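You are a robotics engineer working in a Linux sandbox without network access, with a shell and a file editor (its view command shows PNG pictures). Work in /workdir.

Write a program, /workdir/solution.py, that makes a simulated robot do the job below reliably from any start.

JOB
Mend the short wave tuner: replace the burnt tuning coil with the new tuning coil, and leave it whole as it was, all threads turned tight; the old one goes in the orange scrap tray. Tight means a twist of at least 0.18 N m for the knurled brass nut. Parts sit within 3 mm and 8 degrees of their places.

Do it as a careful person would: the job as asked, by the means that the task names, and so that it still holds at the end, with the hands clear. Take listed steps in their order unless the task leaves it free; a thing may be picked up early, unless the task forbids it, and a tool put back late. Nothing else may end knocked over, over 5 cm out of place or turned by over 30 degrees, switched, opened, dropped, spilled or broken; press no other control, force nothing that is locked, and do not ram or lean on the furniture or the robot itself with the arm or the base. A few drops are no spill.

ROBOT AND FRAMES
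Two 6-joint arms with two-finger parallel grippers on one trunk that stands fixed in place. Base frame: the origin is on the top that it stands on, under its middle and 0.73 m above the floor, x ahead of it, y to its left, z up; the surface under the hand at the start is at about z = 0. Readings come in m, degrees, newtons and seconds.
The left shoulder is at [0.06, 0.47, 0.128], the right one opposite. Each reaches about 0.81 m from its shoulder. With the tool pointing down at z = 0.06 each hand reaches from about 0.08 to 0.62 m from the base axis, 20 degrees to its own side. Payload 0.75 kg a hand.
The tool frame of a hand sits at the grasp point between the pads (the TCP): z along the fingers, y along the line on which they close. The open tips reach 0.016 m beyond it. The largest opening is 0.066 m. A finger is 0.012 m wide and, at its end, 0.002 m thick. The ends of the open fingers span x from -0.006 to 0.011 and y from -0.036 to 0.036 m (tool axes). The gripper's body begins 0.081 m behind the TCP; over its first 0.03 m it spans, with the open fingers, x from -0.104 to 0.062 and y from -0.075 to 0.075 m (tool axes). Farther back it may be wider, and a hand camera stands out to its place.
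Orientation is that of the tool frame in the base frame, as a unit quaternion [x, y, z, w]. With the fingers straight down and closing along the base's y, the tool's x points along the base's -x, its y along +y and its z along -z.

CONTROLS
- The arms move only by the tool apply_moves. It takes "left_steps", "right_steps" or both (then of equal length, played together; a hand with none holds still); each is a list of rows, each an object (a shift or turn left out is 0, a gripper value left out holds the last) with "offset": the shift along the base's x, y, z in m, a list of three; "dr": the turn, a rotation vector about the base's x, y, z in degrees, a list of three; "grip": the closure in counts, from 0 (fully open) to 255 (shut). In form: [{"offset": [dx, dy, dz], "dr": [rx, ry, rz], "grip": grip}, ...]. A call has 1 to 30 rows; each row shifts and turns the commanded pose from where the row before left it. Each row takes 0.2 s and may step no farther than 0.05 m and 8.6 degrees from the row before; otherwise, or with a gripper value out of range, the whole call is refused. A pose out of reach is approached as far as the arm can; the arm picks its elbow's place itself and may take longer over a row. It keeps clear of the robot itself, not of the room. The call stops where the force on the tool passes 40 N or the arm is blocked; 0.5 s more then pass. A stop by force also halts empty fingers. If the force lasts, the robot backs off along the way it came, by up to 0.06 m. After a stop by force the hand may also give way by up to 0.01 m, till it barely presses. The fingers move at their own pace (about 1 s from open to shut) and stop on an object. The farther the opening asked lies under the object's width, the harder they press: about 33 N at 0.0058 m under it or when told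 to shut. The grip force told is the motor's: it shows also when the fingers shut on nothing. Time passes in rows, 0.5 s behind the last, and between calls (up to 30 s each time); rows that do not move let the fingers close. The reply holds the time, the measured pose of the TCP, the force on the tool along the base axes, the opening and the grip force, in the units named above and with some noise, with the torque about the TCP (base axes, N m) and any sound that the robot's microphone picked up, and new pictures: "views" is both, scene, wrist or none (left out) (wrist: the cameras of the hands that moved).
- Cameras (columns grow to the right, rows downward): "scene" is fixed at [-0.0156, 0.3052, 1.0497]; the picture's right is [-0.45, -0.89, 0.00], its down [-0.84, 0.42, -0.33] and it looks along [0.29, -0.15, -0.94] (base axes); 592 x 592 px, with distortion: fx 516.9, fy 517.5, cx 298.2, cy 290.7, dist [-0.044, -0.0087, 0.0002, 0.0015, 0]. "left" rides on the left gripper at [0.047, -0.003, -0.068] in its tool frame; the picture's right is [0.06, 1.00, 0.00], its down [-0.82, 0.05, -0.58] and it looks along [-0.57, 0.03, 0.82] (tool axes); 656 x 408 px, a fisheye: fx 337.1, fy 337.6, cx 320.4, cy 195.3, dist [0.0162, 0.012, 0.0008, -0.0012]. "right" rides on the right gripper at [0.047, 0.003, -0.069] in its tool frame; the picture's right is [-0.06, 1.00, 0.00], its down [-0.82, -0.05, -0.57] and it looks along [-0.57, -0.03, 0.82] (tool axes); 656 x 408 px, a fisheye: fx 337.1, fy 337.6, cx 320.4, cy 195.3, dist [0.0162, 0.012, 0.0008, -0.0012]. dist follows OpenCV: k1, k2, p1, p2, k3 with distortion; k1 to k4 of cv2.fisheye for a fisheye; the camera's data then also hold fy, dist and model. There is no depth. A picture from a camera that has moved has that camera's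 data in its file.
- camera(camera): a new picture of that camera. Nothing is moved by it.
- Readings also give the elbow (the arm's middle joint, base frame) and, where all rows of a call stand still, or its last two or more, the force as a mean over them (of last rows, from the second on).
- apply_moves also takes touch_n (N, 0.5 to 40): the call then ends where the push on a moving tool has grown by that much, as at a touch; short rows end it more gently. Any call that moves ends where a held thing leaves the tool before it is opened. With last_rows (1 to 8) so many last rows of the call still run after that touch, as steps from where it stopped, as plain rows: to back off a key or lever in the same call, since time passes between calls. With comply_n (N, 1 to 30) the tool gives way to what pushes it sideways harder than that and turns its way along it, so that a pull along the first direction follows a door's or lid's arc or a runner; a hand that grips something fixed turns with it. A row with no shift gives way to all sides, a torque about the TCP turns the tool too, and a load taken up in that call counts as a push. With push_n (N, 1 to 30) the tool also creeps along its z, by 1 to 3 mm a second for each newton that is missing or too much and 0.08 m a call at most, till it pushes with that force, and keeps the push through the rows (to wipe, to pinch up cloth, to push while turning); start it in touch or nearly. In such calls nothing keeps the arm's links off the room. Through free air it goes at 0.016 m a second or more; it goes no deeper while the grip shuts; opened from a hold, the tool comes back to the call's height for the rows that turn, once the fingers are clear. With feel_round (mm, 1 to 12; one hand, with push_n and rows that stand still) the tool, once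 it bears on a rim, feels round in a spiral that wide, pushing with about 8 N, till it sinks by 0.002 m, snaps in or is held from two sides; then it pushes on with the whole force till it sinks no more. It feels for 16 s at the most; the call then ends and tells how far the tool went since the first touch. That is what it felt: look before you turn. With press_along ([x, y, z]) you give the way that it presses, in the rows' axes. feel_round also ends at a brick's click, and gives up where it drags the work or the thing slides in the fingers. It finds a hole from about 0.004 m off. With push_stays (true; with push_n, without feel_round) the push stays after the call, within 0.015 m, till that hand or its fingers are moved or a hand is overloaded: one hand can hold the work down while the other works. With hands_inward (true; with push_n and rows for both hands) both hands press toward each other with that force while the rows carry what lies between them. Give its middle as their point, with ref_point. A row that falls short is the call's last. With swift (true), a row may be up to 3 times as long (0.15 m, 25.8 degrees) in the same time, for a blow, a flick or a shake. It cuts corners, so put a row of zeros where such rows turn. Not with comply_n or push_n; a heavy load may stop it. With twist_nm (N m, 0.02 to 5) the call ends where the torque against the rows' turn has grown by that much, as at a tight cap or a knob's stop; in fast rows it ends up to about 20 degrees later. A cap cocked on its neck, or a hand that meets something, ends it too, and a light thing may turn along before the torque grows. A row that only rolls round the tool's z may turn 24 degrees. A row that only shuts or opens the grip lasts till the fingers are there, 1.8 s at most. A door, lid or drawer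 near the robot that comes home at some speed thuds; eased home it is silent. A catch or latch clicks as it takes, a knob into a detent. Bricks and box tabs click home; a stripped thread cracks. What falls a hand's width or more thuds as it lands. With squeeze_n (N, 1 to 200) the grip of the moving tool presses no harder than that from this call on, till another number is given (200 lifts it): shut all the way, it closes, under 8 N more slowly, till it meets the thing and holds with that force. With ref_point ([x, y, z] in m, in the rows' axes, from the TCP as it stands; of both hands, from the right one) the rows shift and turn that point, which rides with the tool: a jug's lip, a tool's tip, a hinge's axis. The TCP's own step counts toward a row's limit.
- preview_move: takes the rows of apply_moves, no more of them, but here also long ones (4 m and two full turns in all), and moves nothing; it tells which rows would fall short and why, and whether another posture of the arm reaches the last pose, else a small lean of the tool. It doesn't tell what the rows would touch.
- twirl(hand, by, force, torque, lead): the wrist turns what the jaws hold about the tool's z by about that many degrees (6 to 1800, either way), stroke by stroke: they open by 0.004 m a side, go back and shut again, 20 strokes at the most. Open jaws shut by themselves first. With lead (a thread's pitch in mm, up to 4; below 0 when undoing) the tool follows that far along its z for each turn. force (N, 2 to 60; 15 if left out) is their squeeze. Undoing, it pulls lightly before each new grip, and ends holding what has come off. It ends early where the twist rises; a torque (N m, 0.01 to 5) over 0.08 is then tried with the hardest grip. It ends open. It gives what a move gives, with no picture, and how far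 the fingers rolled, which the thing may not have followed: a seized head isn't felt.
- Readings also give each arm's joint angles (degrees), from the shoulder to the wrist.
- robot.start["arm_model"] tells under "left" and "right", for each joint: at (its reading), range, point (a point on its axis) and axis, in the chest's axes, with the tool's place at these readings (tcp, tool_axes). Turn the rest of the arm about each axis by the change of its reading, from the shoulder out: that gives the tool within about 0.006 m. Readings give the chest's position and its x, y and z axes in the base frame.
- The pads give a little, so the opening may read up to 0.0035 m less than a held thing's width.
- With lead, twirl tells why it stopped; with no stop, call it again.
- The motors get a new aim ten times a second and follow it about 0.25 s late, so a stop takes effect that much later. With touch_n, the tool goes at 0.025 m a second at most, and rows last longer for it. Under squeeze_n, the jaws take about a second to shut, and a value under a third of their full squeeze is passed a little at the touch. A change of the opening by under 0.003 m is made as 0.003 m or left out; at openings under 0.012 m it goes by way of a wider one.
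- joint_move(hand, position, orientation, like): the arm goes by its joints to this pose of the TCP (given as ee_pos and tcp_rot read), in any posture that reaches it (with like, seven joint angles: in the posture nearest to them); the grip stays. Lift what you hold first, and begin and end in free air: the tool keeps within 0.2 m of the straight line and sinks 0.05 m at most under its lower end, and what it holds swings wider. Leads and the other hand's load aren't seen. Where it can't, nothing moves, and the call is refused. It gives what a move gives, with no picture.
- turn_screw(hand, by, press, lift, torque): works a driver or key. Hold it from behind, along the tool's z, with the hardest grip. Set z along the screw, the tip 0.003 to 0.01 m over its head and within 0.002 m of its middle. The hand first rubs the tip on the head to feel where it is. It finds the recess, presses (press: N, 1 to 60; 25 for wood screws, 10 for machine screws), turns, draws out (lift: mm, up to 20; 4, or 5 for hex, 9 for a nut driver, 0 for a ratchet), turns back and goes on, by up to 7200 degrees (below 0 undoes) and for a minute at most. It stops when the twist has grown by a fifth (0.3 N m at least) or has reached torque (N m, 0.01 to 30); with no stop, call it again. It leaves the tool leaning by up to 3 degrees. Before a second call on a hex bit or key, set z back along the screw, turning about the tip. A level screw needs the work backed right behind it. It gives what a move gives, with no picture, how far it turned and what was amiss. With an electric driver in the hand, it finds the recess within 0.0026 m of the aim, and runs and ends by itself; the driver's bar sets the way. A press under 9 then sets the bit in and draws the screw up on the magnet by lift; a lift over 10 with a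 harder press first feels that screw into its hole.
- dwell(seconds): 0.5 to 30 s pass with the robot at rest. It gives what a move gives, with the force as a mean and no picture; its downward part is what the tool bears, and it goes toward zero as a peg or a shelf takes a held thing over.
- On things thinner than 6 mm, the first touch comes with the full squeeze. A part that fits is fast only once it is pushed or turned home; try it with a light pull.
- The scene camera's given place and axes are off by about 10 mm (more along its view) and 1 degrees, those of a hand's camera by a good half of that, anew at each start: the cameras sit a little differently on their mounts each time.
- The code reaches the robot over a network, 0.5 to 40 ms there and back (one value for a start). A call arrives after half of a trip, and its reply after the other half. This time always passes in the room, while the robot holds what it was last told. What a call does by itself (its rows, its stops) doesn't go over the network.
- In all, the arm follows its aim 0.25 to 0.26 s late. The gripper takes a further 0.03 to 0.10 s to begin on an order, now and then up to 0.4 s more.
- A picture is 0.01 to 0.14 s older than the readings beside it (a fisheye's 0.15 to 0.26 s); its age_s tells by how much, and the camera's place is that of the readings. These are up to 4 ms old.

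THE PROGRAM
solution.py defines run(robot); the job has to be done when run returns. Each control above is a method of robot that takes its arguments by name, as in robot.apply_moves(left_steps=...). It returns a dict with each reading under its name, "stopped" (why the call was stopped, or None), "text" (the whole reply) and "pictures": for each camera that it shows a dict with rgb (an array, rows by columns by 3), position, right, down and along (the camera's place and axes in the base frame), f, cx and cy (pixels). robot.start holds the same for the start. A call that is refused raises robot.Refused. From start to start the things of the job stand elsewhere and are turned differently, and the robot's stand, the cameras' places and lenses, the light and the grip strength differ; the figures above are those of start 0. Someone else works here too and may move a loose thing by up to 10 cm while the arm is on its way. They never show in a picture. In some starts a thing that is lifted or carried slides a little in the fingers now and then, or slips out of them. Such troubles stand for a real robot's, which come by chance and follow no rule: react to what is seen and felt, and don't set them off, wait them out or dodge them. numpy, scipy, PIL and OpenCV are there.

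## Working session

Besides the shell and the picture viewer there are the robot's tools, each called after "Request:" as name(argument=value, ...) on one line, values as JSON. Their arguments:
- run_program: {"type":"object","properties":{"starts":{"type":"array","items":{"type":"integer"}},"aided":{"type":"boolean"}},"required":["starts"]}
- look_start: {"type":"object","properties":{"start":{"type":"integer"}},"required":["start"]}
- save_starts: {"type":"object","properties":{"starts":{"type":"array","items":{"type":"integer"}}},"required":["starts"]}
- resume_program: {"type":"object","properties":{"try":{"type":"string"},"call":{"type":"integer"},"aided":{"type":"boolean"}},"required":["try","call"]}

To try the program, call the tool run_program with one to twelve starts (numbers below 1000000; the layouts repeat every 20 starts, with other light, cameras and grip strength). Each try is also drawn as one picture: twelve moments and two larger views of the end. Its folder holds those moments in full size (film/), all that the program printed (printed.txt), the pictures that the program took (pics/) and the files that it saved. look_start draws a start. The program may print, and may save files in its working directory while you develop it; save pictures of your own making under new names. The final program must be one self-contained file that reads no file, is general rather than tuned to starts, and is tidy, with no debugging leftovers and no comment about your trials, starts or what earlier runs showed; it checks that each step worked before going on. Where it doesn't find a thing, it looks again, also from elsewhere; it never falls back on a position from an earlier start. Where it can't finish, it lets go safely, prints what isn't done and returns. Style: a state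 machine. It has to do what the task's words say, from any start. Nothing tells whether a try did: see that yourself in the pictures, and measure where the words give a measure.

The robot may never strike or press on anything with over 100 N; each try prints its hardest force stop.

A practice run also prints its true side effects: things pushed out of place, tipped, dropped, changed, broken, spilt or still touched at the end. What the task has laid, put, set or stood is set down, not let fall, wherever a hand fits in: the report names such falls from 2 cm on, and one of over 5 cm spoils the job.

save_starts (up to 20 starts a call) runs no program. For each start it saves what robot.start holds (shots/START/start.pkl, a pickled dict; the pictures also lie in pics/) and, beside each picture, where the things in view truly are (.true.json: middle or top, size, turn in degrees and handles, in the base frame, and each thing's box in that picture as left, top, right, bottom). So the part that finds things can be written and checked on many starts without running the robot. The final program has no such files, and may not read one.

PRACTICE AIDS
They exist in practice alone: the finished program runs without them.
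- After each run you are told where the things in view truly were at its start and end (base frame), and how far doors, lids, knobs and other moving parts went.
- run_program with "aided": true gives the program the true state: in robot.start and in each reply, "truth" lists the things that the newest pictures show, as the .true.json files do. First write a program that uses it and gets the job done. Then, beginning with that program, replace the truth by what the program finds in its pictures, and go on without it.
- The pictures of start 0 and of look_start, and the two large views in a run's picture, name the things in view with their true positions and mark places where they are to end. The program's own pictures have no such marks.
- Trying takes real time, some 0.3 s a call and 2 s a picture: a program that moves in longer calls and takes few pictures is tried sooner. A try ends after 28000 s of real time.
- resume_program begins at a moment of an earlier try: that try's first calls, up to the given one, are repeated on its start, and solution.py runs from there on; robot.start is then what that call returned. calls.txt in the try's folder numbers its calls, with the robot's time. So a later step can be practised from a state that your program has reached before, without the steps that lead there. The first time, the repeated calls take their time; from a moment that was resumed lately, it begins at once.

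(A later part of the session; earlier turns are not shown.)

View /tmp/scene0.png

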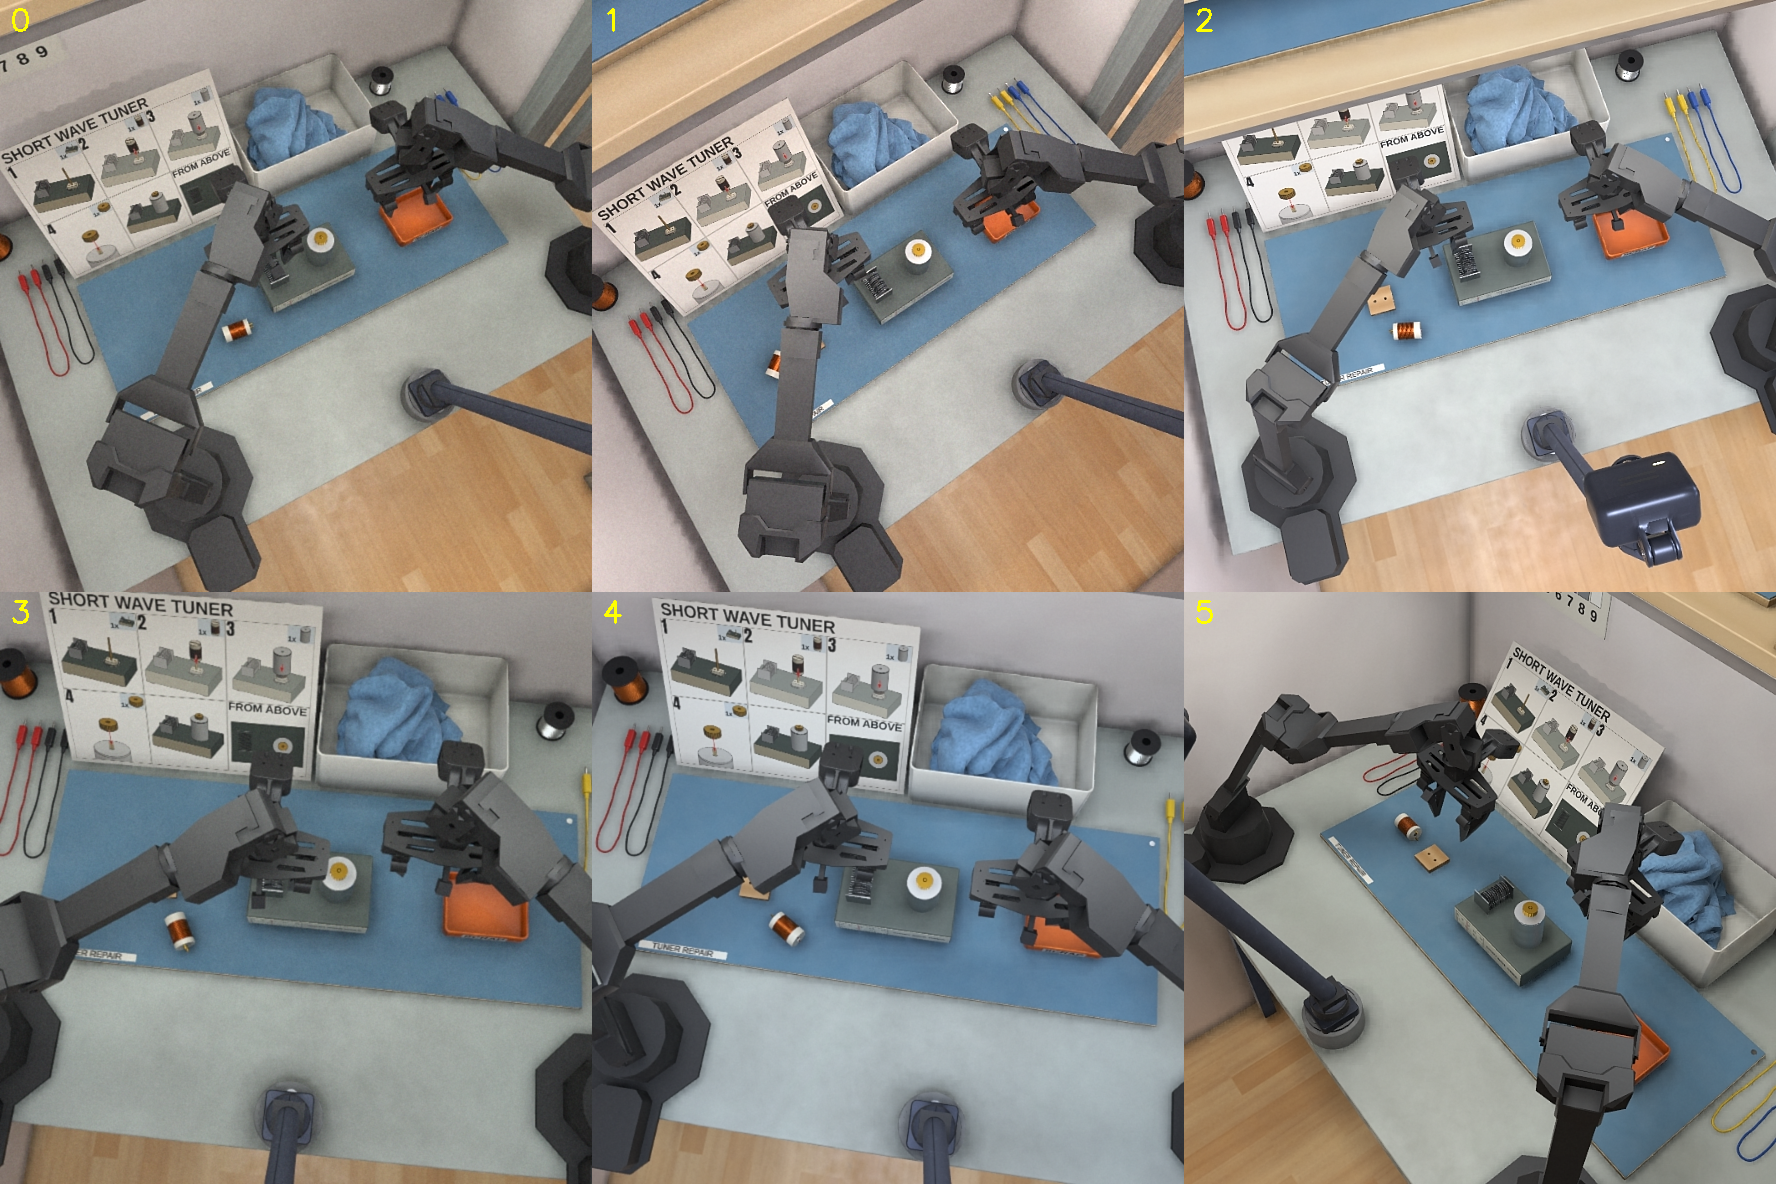

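View /tmp/scene12.png

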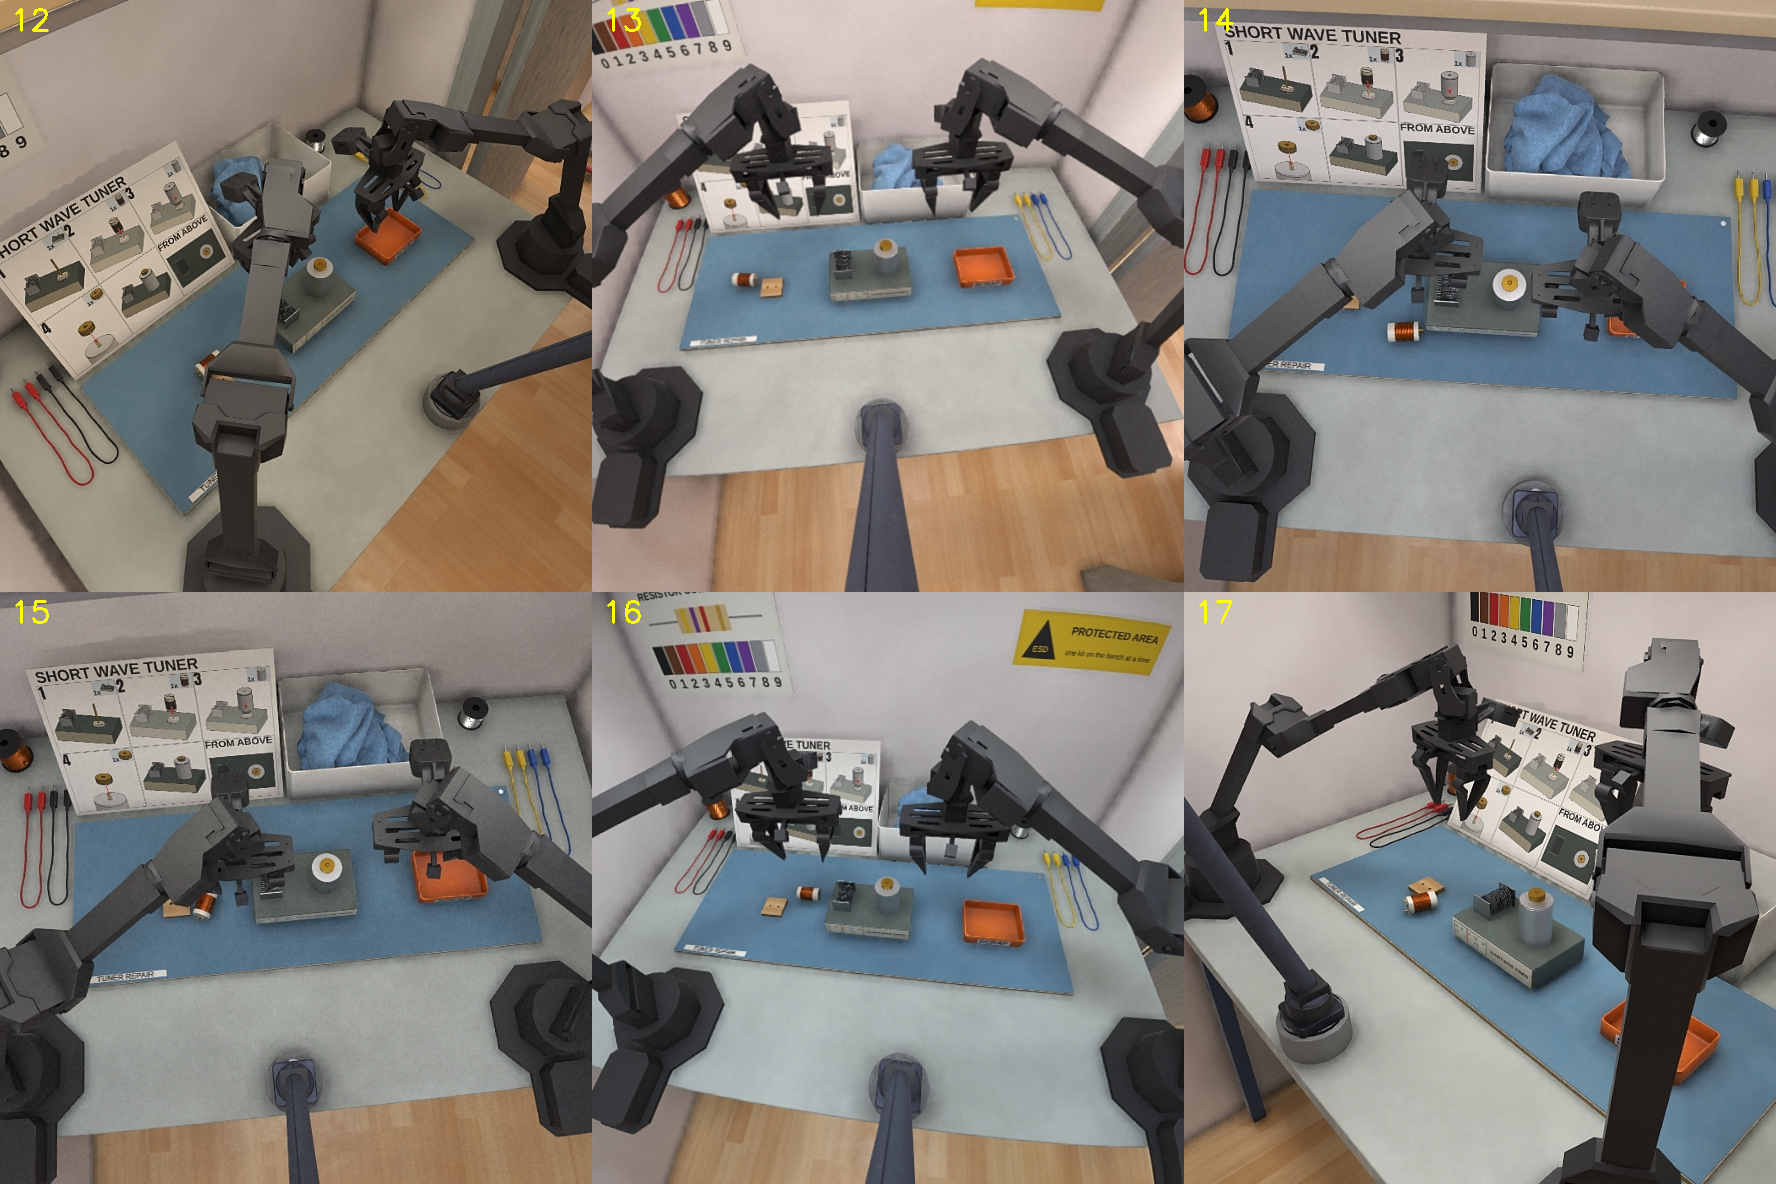

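```bash
mkdir -p /workdir/dev && cd /workdir && cat > dev/base0.py <<'E'
import numpy as np, time, pickle
from scipy.spatial.transform import Rotation as Rot
DOWN = np.array([[-1.,0,0],[0,1,0],[0,0,-1]])
def rz(a): return Rot.from_euler('z',a,degrees=True).as_matrix()
def ry(a): return Rot.from_euler('y',a,degrees=True).as_matrix()
def rx(a): return Rot.from_euler('x',a,degrees=True).as_matrix()
class B:
    def __init__(s,robot):
        s.r=robot; s.last=robot.start; s.log=[]
    def pose(s,h):
        return np.array(s.last[h+'_ee_pos']), Rot.from_quat(s.last[h+'_tcp_rot']).as_matrix()
    def call(s,name,**k):
        r=getattr(s.r,name)(**k)
        if 'left_ee_pos' in r: s.last=r
        s.log.append((name,k,r))
        return r
    def go(s,h,p,R=None,grip=None,step=0.03,**k):
        p0,R0=s.pose(h)
        if R is None: R=R0
        d=np.array(p)-p0; rv=Rot.from_matrix(R@R0.T).as_rotvec(degrees=True)
        n=int(max(1,np.ceil(np.linalg.norm(d)/step),np.ceil(np.linalg.norm(rv)/8)))
        row={'offset':(d/n).tolist(),'dr':(rv/n).tolist()}
        if grip is not None: row['grip']=grip
        r=s.call('apply_moves',**{h+'_steps':[row]*n},**k)
        p1,R1=s.pose(h)
        print('go',h,np.round(p,4),'err mm',np.round((p1-p)*1e3,1),'deg',np.round(Rot.from_matrix(R1@R.T).as_rotvec(degrees=True),1),r['stopped'],'F',r[h+'_wrist_force'],'w',r[h+'_gripper_width'],'t',r['time_s'])
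        return r
    def save(s):
        pickle.dump(s.log,open('log.pkl','wb'))
E
cat dev/base0.py > solution.py; cat >> solution.py <<'E'
def run(robot):
    b=B(robot)
    print(robot.start.get('truth'))
    R=ry(-19)@DOWN
    for y in (0.19,0.33,0.46):
        for x,z in ((0.55,0.235),(0.50,0.15)):
            r=b.go('left',[x,y,z],R)
            r=b.call('camera',camera='left')
    print(r['text'], r.keys())
    b.go('left',[0.33,0.30,0.2],DOWN)
    b.go('left',[0.27,0.272,0.08],DOWN); b.call('camera',camera='left')
    b.go('left',[0.27,0.272,0.08],rz(90)@DOWN); b.call('camera',camera='left')
    b.go('left',[0.27,0.272,0.2],DOWN)
    b.go('left',[0.34,0.32,0.08],DOWN); b.call('camera',camera='left')
    b.go('left',[0.34,0.32,0.2],DOWN)
    b.go('right',[0.33,0.06,0.19],DOWN); b.call('camera',camera='right')
    b.go('right',[0.28,0.06,0.19],DOWN); r=b.call('camera',camera='right')
    b.call('camera',camera='scene')
    b.save()
E
```

```text
(no output)
```

Request:
run_program(starts=[0], aided=true)

```text
start 0: the program ran to its end; ended at 25 s after 26 calls; force stops 0; side effects: none; picture: runs/002_start0/film.png
truly, at the start (base frame, m): screening can middle [0.345, 0.06, 0.092], turned -90.0 degrees; new tuning coil middle [0.284, 0.272, 0.026], turned -174.0 degrees; knurled brass nut middle [0.345, 0.06, 0.134], turned -90.0 degrees; orange scrap tray top [0.345, -0.18, 0.014], turned -90.0 degrees; tuner case middle [0.345, 0.1, 0.076], turned -90.0 degrees; orange scrap tray middle [0.345, -0.18, 0.025], turned -90.0 degrees; tuner repair board middle [0.365, 0.1, 0.01], turned -90.0 degrees; tuner leaflet middle [0.645, 0.328, 0.133], turned -90.0 degrees; blue antistatic t-shirt middle [0.635, -0.018, 0.049],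 its own corners (two of the hem, then the upper outer ends) [[0.543, -0.026, 0.01], [0.645, 0.002, 0.007], [0.554, -0.146, 0.017], [0.567, 0.042, 0.006]], the middle of its top edge [0.743, -0.049, 0.01], 12% lying open; washing basket middle [0.643, -0.04, 0.06], turned -90.0 degrees; yellow measuring lead middle [0.462, -0.372, 0.002]
truly, at the end (base frame, m): screening can middle [0.345, 0.06, 0.092], turned -90.0 degrees; new tuning coil middle [0.284, 0.272, 0.026], turned -174.0 degrees; knurled brass nut middle [0.345, 0.06, 0.134], turned -90.0 degrees; orange scrap tray top [0.345, -0.18, 0.014], turned -90.0 degrees; tuner case middle [0.345, 0.1, 0.076], turned -90.0 degrees; tuner repair board middle [0.365, 0.1, 0.01], turned -90.0 degrees; orange scrap tray middle [0.345, -0.18, 0.025], turned -90.0 degrees; tuner leaflet middle [0.645, 0.328, 0.133], turned -90.0 degrees; black measuring lead middle [0.461, 0.572, 0.002]; red measuring lead middle [0.461, 0.625, 0.002]; blue antistatic t-shirt middle [0.635, -0.018, 0.049], its own corners (two of the hem, then the upper outer ends) [[0.543, -0.026, 0.01], [0.645, 0.002, 0.007], [0.554, -0.146, 0.017], [0.567, 0.042, 0.006]], the middle of its top edge [0.743, -0.049, 0.01], 12% lying open; black test plug middle [0.592, 0.558, 0.007], turned -90.0 degrees; washing basket middle [0.643, -0.04, 0.06], turned -90.0 degrees; black test plug middle [0.592, 0.586, 0.007], turned -90.0 degrees; red test plug middle [0.592, 0.611, 0.007], turned -90.0 degrees; red test plug middle [0.592, 0.639, 0.007], turned -90.0 degrees
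90.0, 'tilt': 0, 'foot_top_z': [0.0, 0.02]}, {'name': 'tuner leaflet', 'centre': [0.645, 0.328, 0.133], 'size': [0.42, 0.193, 0.265], 'yaw': -90.0, 'tilt': 0, 'foot_top_z': [0.0, 0.265]}, {'name': 'blue antistatic t-shirt', 'centre': [0.635, -0.018, 0.049], 'corners': [[0.72, -0.118, 0.007], [0.698, 0.058, 0.067], [0.546, 0.054, 0.009], [0.562, -0.157, 0.015]], 'top_z': 0.15, 'own_corners': [[0.543, -0.026, 0.01], [0.645, 0.002, 0.007], [0.554, -0.146, 0.017], [0.567, 0.042, 0.006]], 'lies_open': 0.12, 'neck': [0.743, -0.049, 0.01]}, {'name': 'washing basket', 'centre': [0.643, -0.04, 0.06], 'size': [0.3, 0.21, 0.12], 'yaw': -90.0, 'tilt': 0, 'foot_top_z': [0.0, 0.12]}, {'name': 'yellow measuring lead', 'centre': [0.462, -0.372, 0.002], 'corners': [[0.563, -0.386, 0.007], [0.563, -0.358, 0.007], [0.374, -0.36, 0.002], [0.374, -0.382, 0.002]], 'top_z': 0.007}]
go left [0.55  0.19  0.235] err mm [-3.3 -1.5 -5.8] deg [0.  0.7 0. ] None F [-6.0, 3.9, -3.2] w 0.0659 t 2.4
go left [0.5  0.19 0.15] err mm [ 2.5  3.9 -6.4] deg [ 0.7  1.1 -0.1] None F [5.6, -2.6, 0.2] w 0.0659 t 3.7
go left [0.55  0.33  0.235] err mm [ 0.6 -3.1 -3. ] deg [-0.6 -0.1 -0.1] None F [-0.4, -0.3, -2.4] w 0.0659 t 5.7
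go left [0.5  0.33 0.15] err mm [0.1 2.9 5.4] deg [-0.5 -0.6  0. ] None F [4.6, -1.2, 0.6] w 0.0659 t 7.2
go left [0.55  0.46  0.235] err mm [-2.  -2.4  6.3] deg [-0.2 -0.6 -0. ] None F [-3.5, 0.2, -2.1] w 0.0659 t 9.0
go left [0.5  0.46 0.15] err mm [ 1.2 -1.4 -2.4] deg [-0.3  0.8 -0.2] None F [4.5, 0.0, 0.4] w 0.0659 t 10.3
taken dict_keys(['stopped', 'text', 'taken', 'truth', 'pictures'])
go left [0.33 0.3  0.2 ] err mm [-0.3  2.9  1.3] deg [ 1.1 -0.6 -0.5] None F [0.1, -0.2, -0.5] w 0.0659 t 12.5
go left [0.27  0.272 0.08 ] err mm [1.6 0.7 9. ] deg [-0.3 -1.1  0.3] None F [1.0, 0.3, 1.2] w 0.0659 t 14.0
go left [0.27  0.272 0.08 ] err mm [-2.7  0.2 -0.4] deg [ 0.7 -0.2 -0.5] None F [-0.3, 0.6, 1.1] w 0.0659 t 17.0
go left [0.27  0.272 0.2  ] err mm [-0.1 -0.5 -6.8] deg [0.8 1.6 1. ] None F [-0.3, 0.1, -2.4] w 0.0659 t 19.9
go left [0.34 0.32 0.08] err mm [ 0.3 -1.8  9.5] deg [-0.8 -0.9 -0.2] None F [-0.4, -0.5, 1.7] w 0.0659 t 21.5
go left [0.34 0.32 0.2 ] err mm [ -1.2   1.  -12.6] deg [ 0.5  1.4 -0.3] None F [0.1, -0.4, -1.7] w 0.0659 t 22.8
go right [0.33 0.06 0.19] err mm [-28.9 -70.9  46.4] deg [-0.7  0.5  0.6] None F [-0.6, -2.0, -0.1] w 0.0659 t 23.9
go right [0.28 0.06 0.19] err mm [ 17.4 -64.7  42.7] deg [-0.3  0.2  0.6] None F [-0.4, -0.1, 1.3] w 0.0659 t 24.7
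```

```bash
cd /workdir; ls -R runs/002_start0; cat runs/002_start0/calls.txt; python3 -c "
import pickle
L=pickle.load(open('runs/002_start0/log.pkl','rb'))
for n,k,r in L[-5:]: print(n,k,r['text']); print()
"; cat > dev/mont.py <<'E'
import sys, cv2, numpy as np
def mont(files,out,cols=3,scale=1.0,flip=False):
    ims=[]
    for f in files:
        im=cv2.imread(f) if isinstance(f,str) else f
        if flip: im=im[::-1,::-1].copy()
        im=cv2.resize(im,None,fx=scale,fy=scale,interpolation=cv2.INTER_CUBIC if scale>1 else cv2.INTER_AREA)
        if isinstance(f,str): cv2.putText(im,f.split('/')[-1],(5,15),0,0.5,(0,255,255),1)
        ims.append(im)
    H=max(i.shape[0] for i in ims);W=max(i.shape[1] for i in ims)
    rows=(len(ims)+cols-1)//cols
    o=np.zeros((H*rows,W*cols,3),np.uint8)
    for k,i in enumerate(ims):
        o[k//cols*H:k//cols*H+i.shape[0],k%cols*W:k%cols*W+i.shape[1]]=i
    cv2.imwrite(out,o)
if __name__=='__main__':
    mont(sys.argv[5:],sys.argv[1],int(sys.argv[2]),float(sys.argv[3]),int(sys.argv[4]))
E
python3 dev/mont.py /tmp/a.png 2 1.3 1 $(ls runs/002_start0/pics/*left.png | sed -n 2,7p)
```

```text
runs/002_start0:
calls.txt
film
film.png
log.pkl
pics
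printed.txt
solution.py

runs/002_start0/film:
00_0s.png
01_0s.png
02_6s.png
03_6s.png
04_12s.png
05_12s.png
06_20s.png
07_20s.png
08_25s.png
09_25s.png
10_25s.png
11_25s.png

runs/002_start0/pics:
000_left.json
000_left.png
000_right.json
000_right.png
000_scene.json
000_scene.png
002_left.json
002_left.png
004_left.json
004_left.png
007_left.json
007_left.png
009_left.json
009_left.png
011_left.json
011_left.png
013_left.json
013_left.png
017_left.json
017_left.png
019_left.json
019_left.png
023_left.json
023_left.png
026_right.json
026_right.png
028_right.json
028_right.png
029_scene.json
029_scene.png
1 2.4 s apply_moves
2 2.4 s camera
3 3.7 s apply_moves
4 3.7 s camera
5 5.7 s apply_moves
6 5.7 s camera
7 7.2 s apply_moves
8 7.2 s camera
9 9.0 s apply_moves
10 9.0 s camera
11 10.3 s apply_moves
12 10.3 s camera
13 12.5 s apply_moves
14 14.0 s apply_moves
15 14.0 s camera
16 17.0 s apply_moves
17 17.0 s camera
18 19.9 s apply_moves
19 21.5 s apply_moves
20 21.5 s camera
21 22.8 s apply_moves
22 23.9 s apply_moves
23 24.0 s camera
24 24.7 s apply_moves
25 24.7 s camera
26 24.7 s camera
apply_moves {'right_steps': [{'offset': [0.009340000000000005, 0.0221, -0.015500000000000003], 'dr': [0.20625641875893122, -0.11458689931051738, -0.09166951944841387]}, {'offset': [0.009340000000000005, 0.0221, -0.015500000000000003], 'dr': [0.20625641875893122, -0.11458689931051738, -0.09166951944841387]}, {'offset': [0.009340000000000005, 0.0221, -0.015500000000000003], 'dr': [0.20625641875893122, -0.11458689931051738, -0.09166951944841387]}, {'offset': [0.009340000000000005, 0.0221, -0.015500000000000003], 'dr': [0.20625641875893122, -0.11458689931051738, -0.09166951944841387]}, {'offset': [0.009340000000000005, 0.0221, -0.015500000000000003], 'dr': [0.20625641875893122, -0.11458689931051738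, -0.09166951944841387]}]} time_s: 23.9
left_ee_pos: [0.3392, 0.3212, 0.1883]
left_tcp_rot: [0.003, 1.0, 0.004, -0.012]
left_wrist_force: [0.2, -1.0, -2.9]
left_ft_torque: [-0.06, -0.01, 0.02]
left_gripper_width: 0.0659
left_grasp_force: 0.1
left_joint angles: [27.9, -6.6, 0.0, 105.2, 0.3, 82.8, 27.5]
left_elbow: [0.0818, 0.4591, 0.4331]
right_ee_pos: [0.3011, -0.0109, 0.2364]
right_tcp_rot: [-0.005, 1.0, -0.006, -0.004]
right_wrist_force: [-0.6, -2.0, -0.1]
right_ft_torque: [0.02, -0.03, 0.05]
right_gripper_width: 0.0659
right_grasp_force: 0.1
right_joint angles: [62.3, 46.8, 0.0, 14.1, 0.1, 120.0, 61.7]
right_elbow: [0.181, -0.2399, 0.2899]
right hand out of reach, approached as far as the arm can: row 3 (row 3: the arm is stretched; short by 0.03 m and 0.0 degrees)
right joints allow a turn about the tool's z of: [110.0, -230.0]
chest position: [0.0, 0.0, 0.1281]
chest axes: [[1.0, 0.0, 0.0], [0.0, 1.0, 0.0], [0.0, 0.0, 1.0]]

camera {'camera': 'right'} taken

apply_moves {'right_steps': [{'offset': [-0.007033333333333318, 0.02363333333333333, -0.015466666666666665], 'dr': [0.22917723595738304, -0.15278482397158868, -0.19098102996448588]}, {'offset': [-0.007033333333333318, 0.02363333333333333, -0.015466666666666665], 'dr': [0.22917723595738304, -0.15278482397158868, -0.19098102996448588]}, {'offset': [-0.007033333333333318, 0.02363333333333333, -0.015466666666666665], 'dr': [0.22917723595738304, -0.15278482397158868, -0.19098102996448588]}]} time_s: 24.7
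left_ee_pos: [0.3393, 0.3212, 0.1884]
left_tcp_rot: [0.003, 1.0, 0.003, -0.012]
left_wrist_force: [0.3, 0.1, -1.6]
left_ft_torque: [-0.02, -0.01, 0.11]
left_gripper_width: 0.0659
left_grasp_force: 0.0
left_joint angles: [27.9, -6.6, 0.0, 105.2, 0.3, 82.8, 27.5]
left_elbow: [0.0818, 0.4591, 0.4331]
right_ee_pos: [0.2974, -0.0047, 0.2327]
right_tcp_rot: [-0.005, 1.0, -0.003, -0.002]
right_wrist_force: [-0.4, -0.1, 1.3]
right_ft_torque: [-0.02, 0.01, 0.0]
right_gripper_width: 0.0659
right_grasp_force: 0.1
right_joint angles: [63.0, 47.9, 0.0, 12.7, 0.1, 119.8, 62.4]
right_elbow: [0.179, -0.2359, 0.285]
right hand out of reach, approached as far as the arm can: row 1 (row 1: the arm is stretched; short by 0.02 m and 0.0 degrees)
right joints allow a turn about the tool's z of: [110.0, -230.0]
chest position: [0.0, 0.0, 0.1281]
chest axes: [[1.0, 0.0, 0.0], [0.0, 1.0, 0.0], [0.0, 0.0, 1.0]]

camera {'camera': 'right'} taken

camera {'camera': 'scene'} taken
```

View /tmp/a.png

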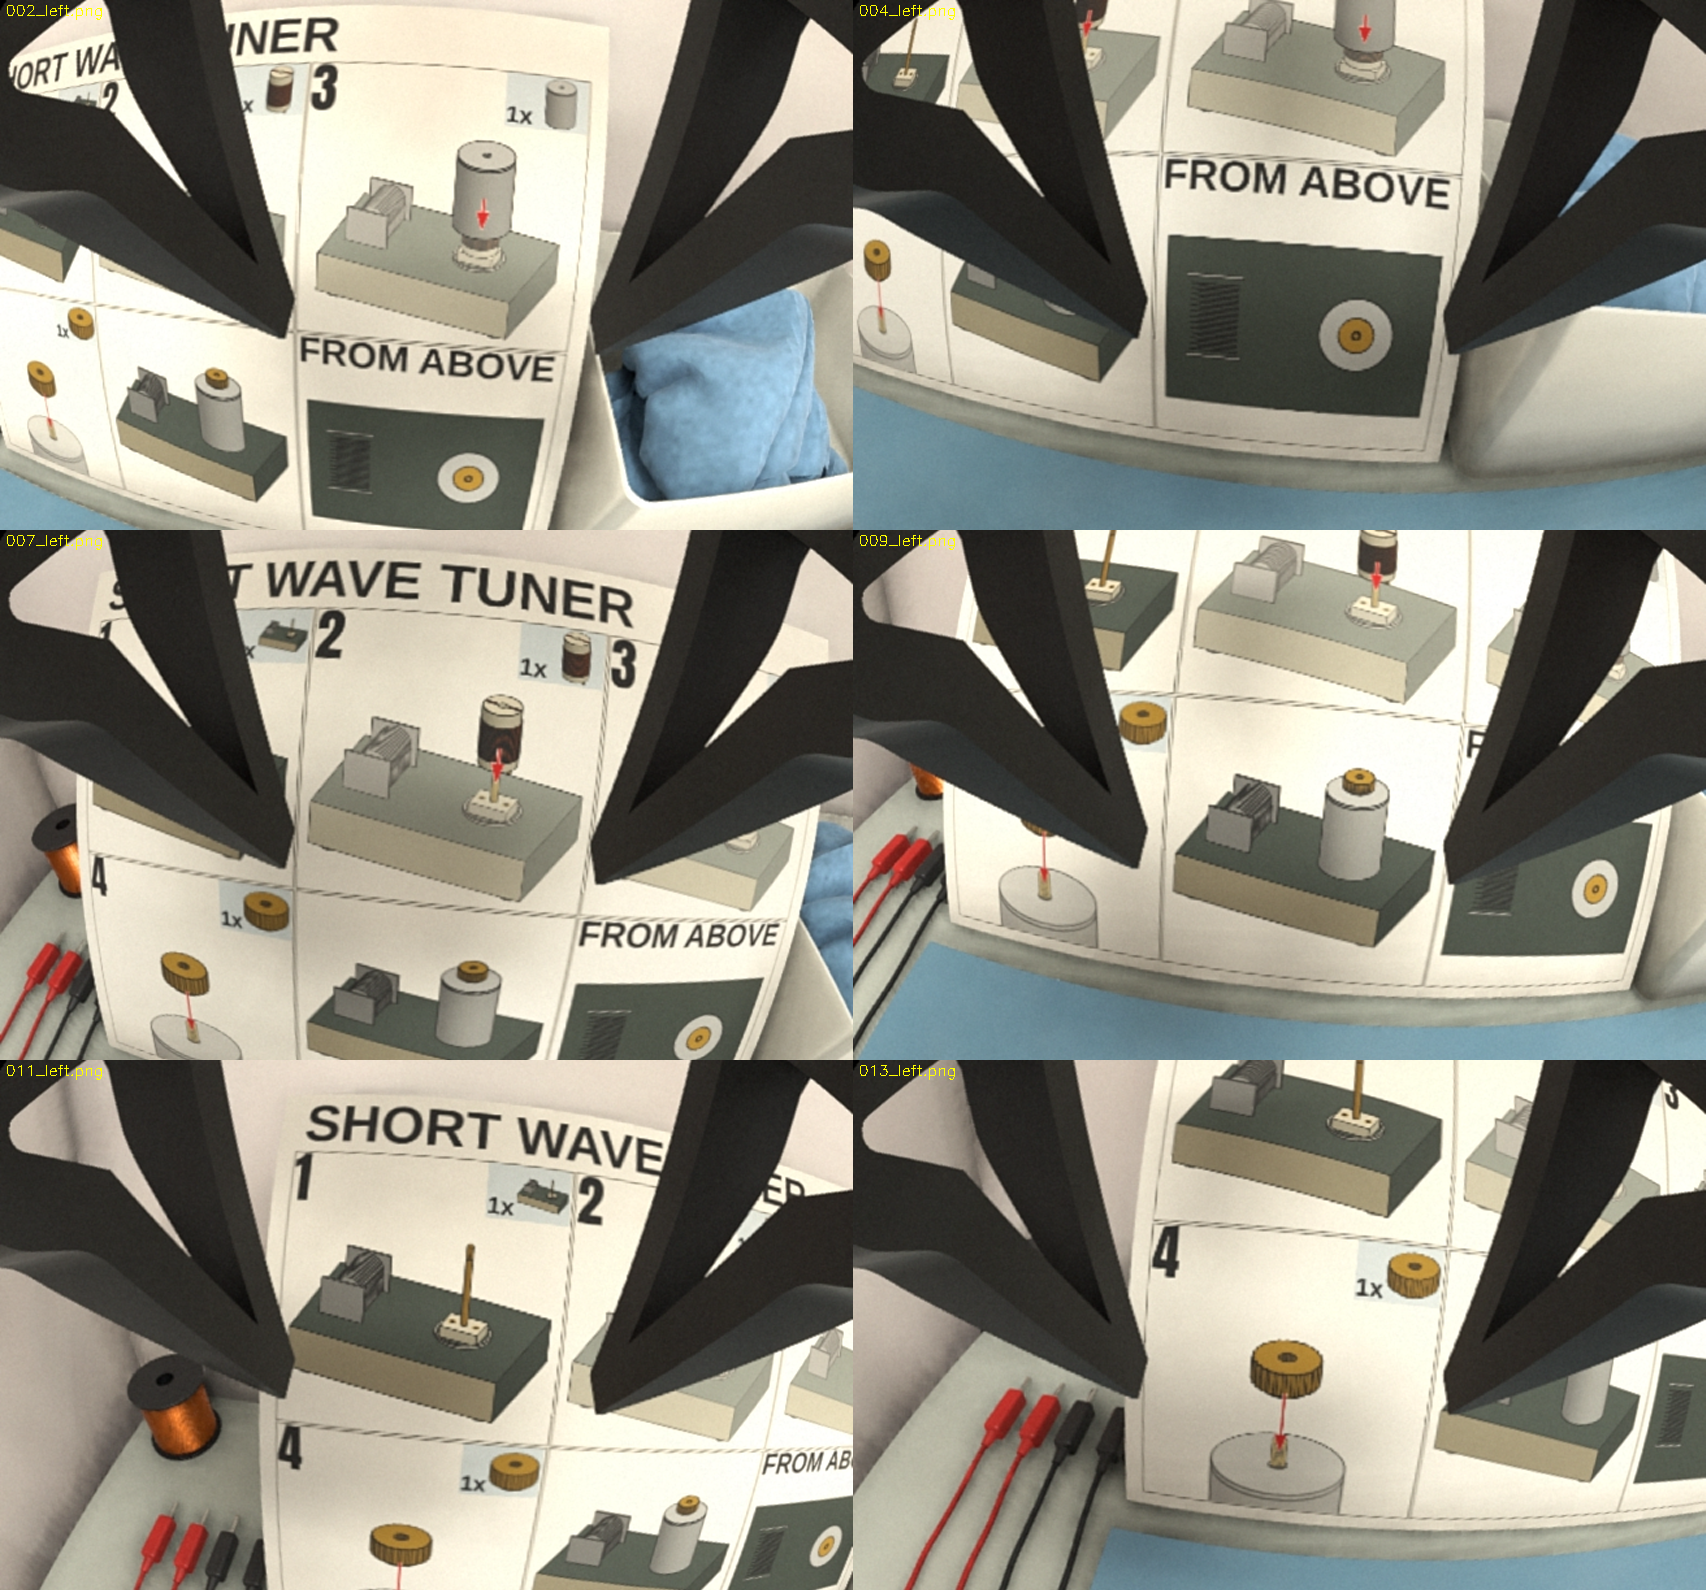

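```bash
cd /workdir; python3 dev/mont.py /tmp/a.png 2 1.4 1 runs/002_start0/pics/{017,019,023}_left.png runs/002_start0/pics/026_right.png; python3 - <<'E'
import pickle, json, numpy as np, cv2, sys
sys.path.insert(0,'dev')
from mont import mont
ims=[]
for i in range(20):
    s=pickle.load(open(f'shots/{i}/start.pkl','rb'))
    for cam in ('left','scene'):
        t=json.load(open(f'shots/{i}/pics/000_{cam}.true.json'))
        c=[th for th in t['things'] if th['name']=='new tuning coil']
        im=s['pictures'][cam]['rgb'][:,:,::-1]
        if c:
            b=c[0]['box']; cx,cy=(b[0]+b[2])//2,(b[1]+b[3])//2
            w=60 if cam=='left' else 40
            cr=cv2.getRectSubPix(np.ascontiguousarray(im),(2*w,2*w),(cx,cy))
            if cam=='left': cr=cr[::-1,::-1]
            cr=cv2.resize(cr,(220,220),interpolation=cv2.INTER_CUBIC)
        else: cr=np.zeros((220,220,3),np.uint8)
        cv2.putText(cr,f'{i}',(5,15),0,0.5,(0,255,255),1)
        ims.append(cr)
mont(ims,'/tmp/b.png',8)
E
```

```text
(no output)
```

View /tmp/a.png

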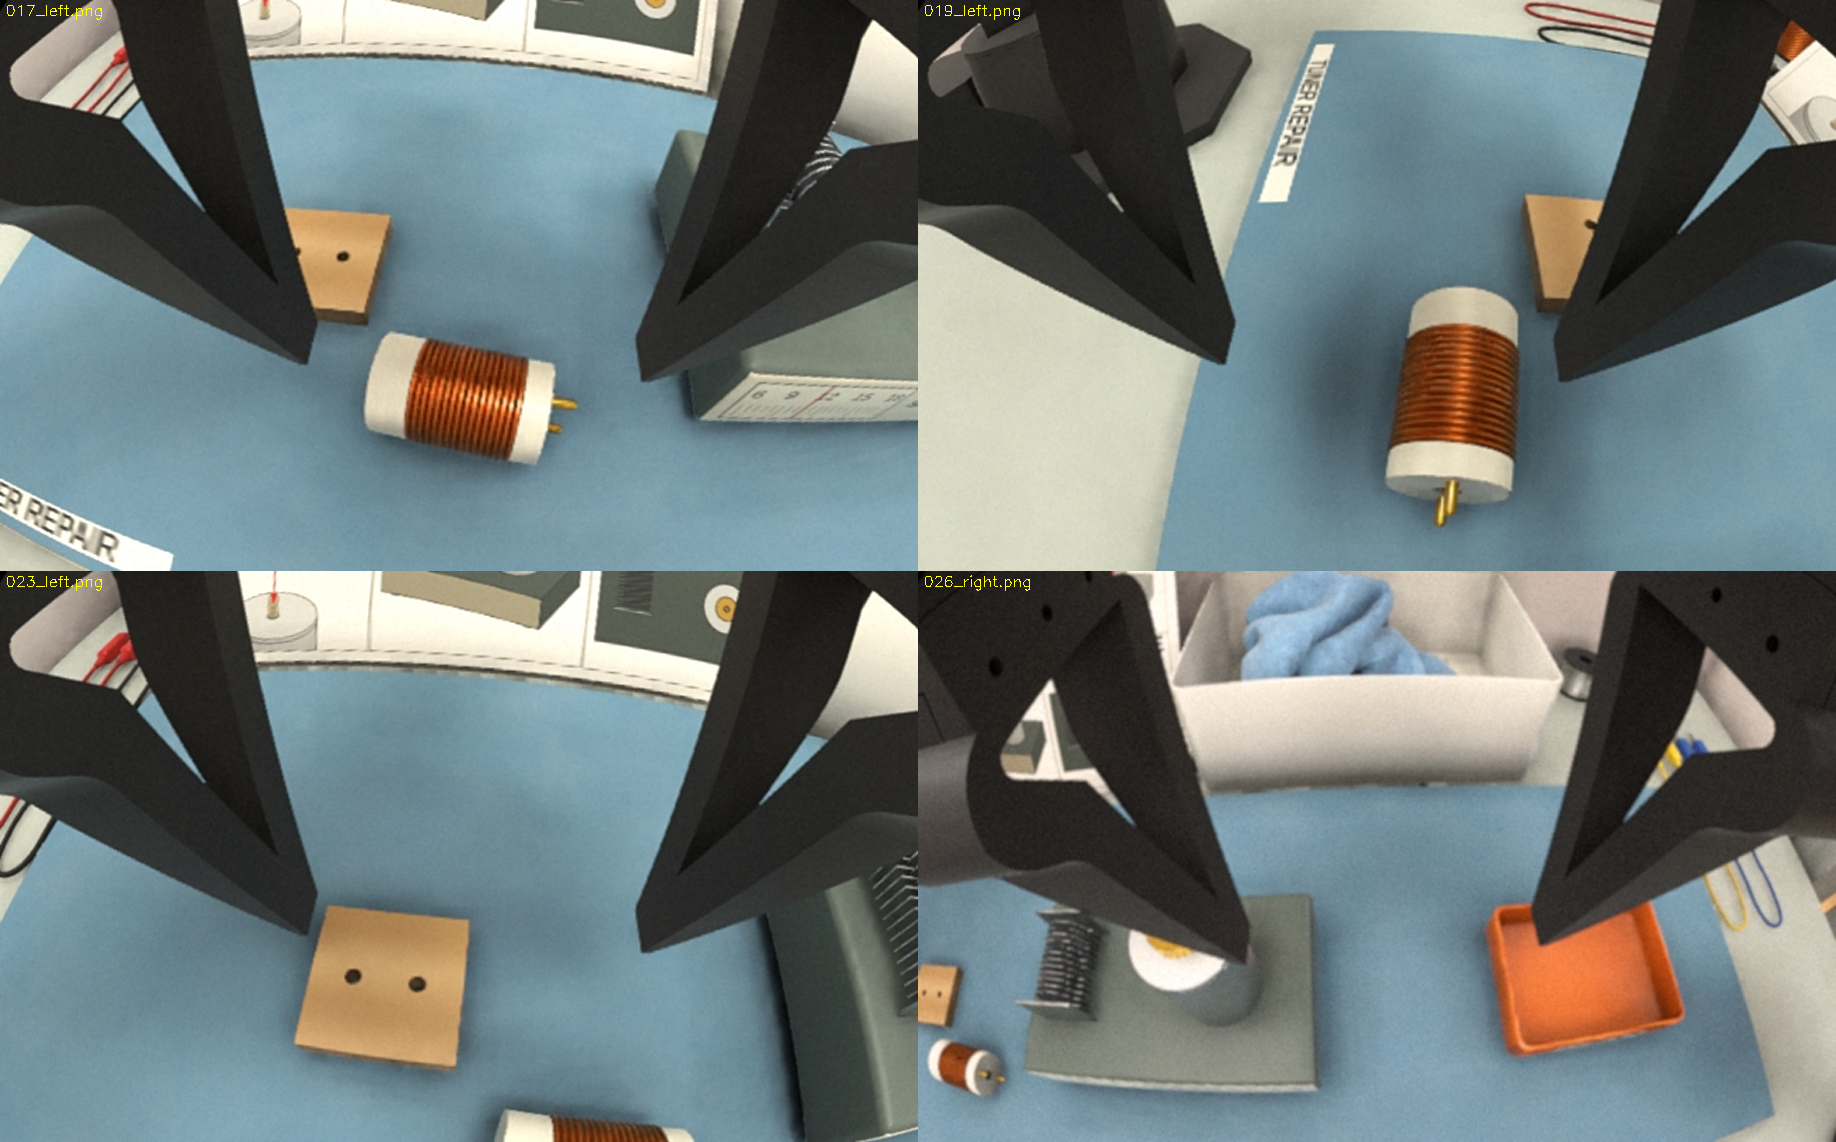

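View /tmp/b.png

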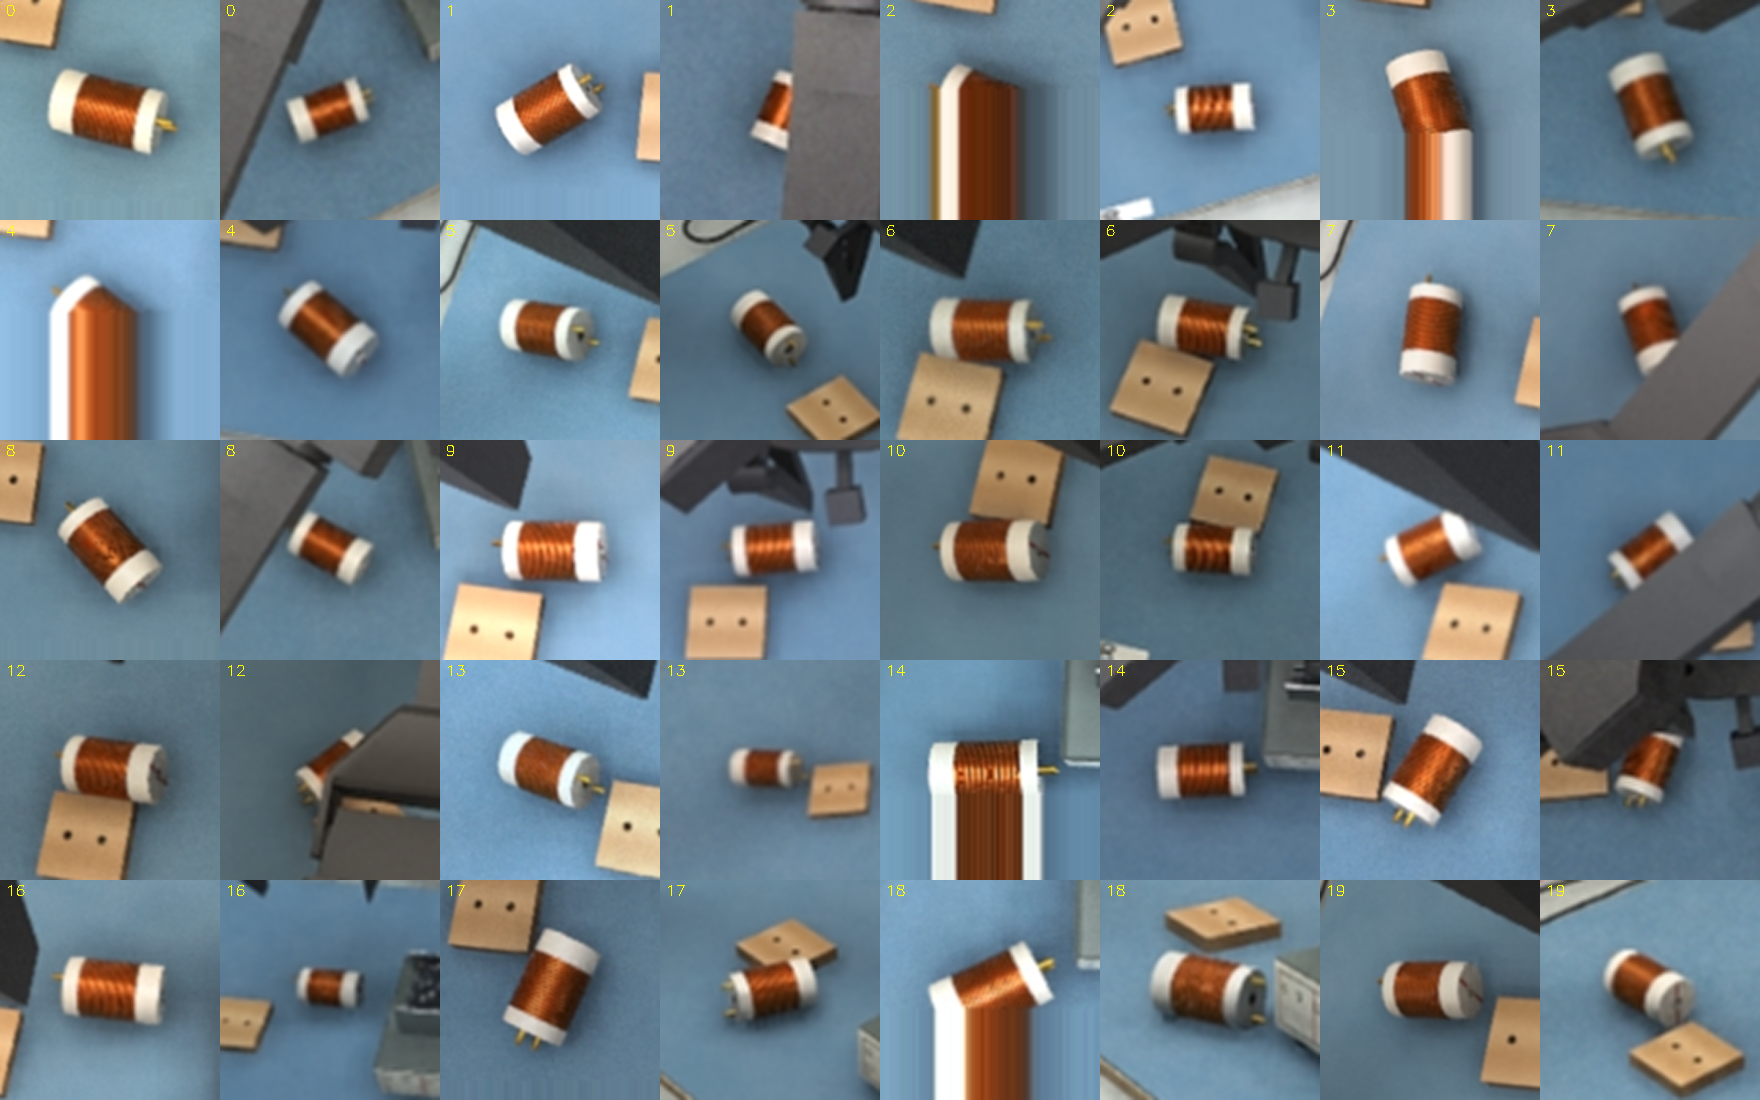

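```bash
cd /workdir && cat > dev/base1.py <<'E'
import numpy as np, time, pickle
from scipy.spatial.transform import Rotation as Rot
DOWN = np.array([[-1.,0,0],[0,1,0],[0,0,-1]])
def rz(a): return Rot.from_euler('z',a,degrees=True).as_matrix()
def ry(a): return Rot.from_euler('y',a,degrees=True).as_matrix()
def rx(a): return Rot.from_euler('x',a,degrees=True).as_matrix()
class B:
    def __init__(s,robot):
        s.r=robot; s.last=robot.start; s.log=[('start',{},robot.start,None)]
        s.cmd={h:s.pose(h) for h in ('left','right')}
    def pose(s,h):
        return np.array(s.last[h+'_ee_pos']), Rot.from_quat(s.last[h+'_tcp_rot']).as_matrix()
    def call(s,name,**k):
        r=getattr(s.r,name)(**k)
        if 'left_ee_pos' in r: s.last=r
        s.log.append((name,k,r,dict(s.cmd)))
        return r
    def go(s,h,p,R=None,grip=None,step=0.03,say=False,**k):
        p0,R0=s.cmd[h]
        if R is None: R=R0
        d=np.array(p)-p0; rv=Rot.from_matrix(R@R0.T).as_rotvec(degrees=True)
        n=int(max(1,np.ceil(np.linalg.norm(d)/step),np.ceil(np.linalg.norm(rv)/8)))
        row={'offset':(d/n).tolist(),'dr':(rv/n).tolist()}
        if grip is not None: row['grip']=grip
        s.cmd[h]=(np.array(p,float),R)
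        r=s.call('apply_moves',**{h+'_steps':[row]*n},**k)
        p1,R1=s.pose(h)
        if say: print('go',h,np.round(p,4),'err mm',np.round((p1-p)*1e3,1),'deg',np.round(Rot.from_matrix(R1@R.T).as_rotvec(degrees=True),1),r['stopped'],'F',r[h+'_wrist_force'],'w',r[h+'_gripper_width'],'t',r['time_s'], 'SHORT' if 'out of reach' in r['text'] else '')
        return r
    def save(s):
        pickle.dump(s.log,open('log.pkl','wb'))
E
cat dev/base1.py > solution.py; cat >> solution.py <<'E'
def run(robot):
    b=B(robot)
    T={t['name']:t for t in robot.start['truth']}
    rod=np.array(T['screening can']['centre'])
    h='left' if rod[1]>0 else 'right'; o='right' if h=='left' else 'left'
    sg=1 if h=='left' else -1
    for hh in (h,o):
        for g in (60,120,180,230,0):
            b.go(hh,b.cmd[hh][0],grip=g); b.call('dwell',seconds=0.5); b.call('camera',camera=hh)
    b.go(o,[0.25,-sg*0.3,0.27],DOWN)
    p=np.array([rod[0]-0.01,rod[1]+0.01*sg,0.19])
    b.go(h,p,DOWN,say=True); b.call('camera',camera=h)
    for ax in range(3):
        e=np.eye(3)[ax]*0.002
        for k in list(range(1,7))+list(range(5,-7,-1))+list(range(-5,1)):
            b.go(h,p+e*k,say=True)
            if k in (6,0,-6): b.call('camera',camera=h)
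    b.call('dwell',seconds=5); print(b.last['text'])
    for yaw in (-30,-60,-90,-60,-30,0,30,60,90,120,60,0):
        b.go(h,p,rz(yaw*-sg)@DOWN,say=True); b.call('camera',camera=h)
    rng=np.random.default_rng(0)
    for k in range(25):
        az=-sg*rng.uniform(10,100); tilt=rng.uniform(0,50)
        R=rz(az)@ry(-tilt)@DOWN@rz(rng.uniform(-30,30))
        q=np.array([rod[0],rod[1]+0.03,0.08])-(R@np.array([-0.57,0,0.82]))*rng.uniform(0.08,0.16)
        q[2]=max(q[2],0.19)
        b.go(h,q,R,say=True); b.call('camera',camera=h)
    b.save()
E
```

```text
(no output)
```

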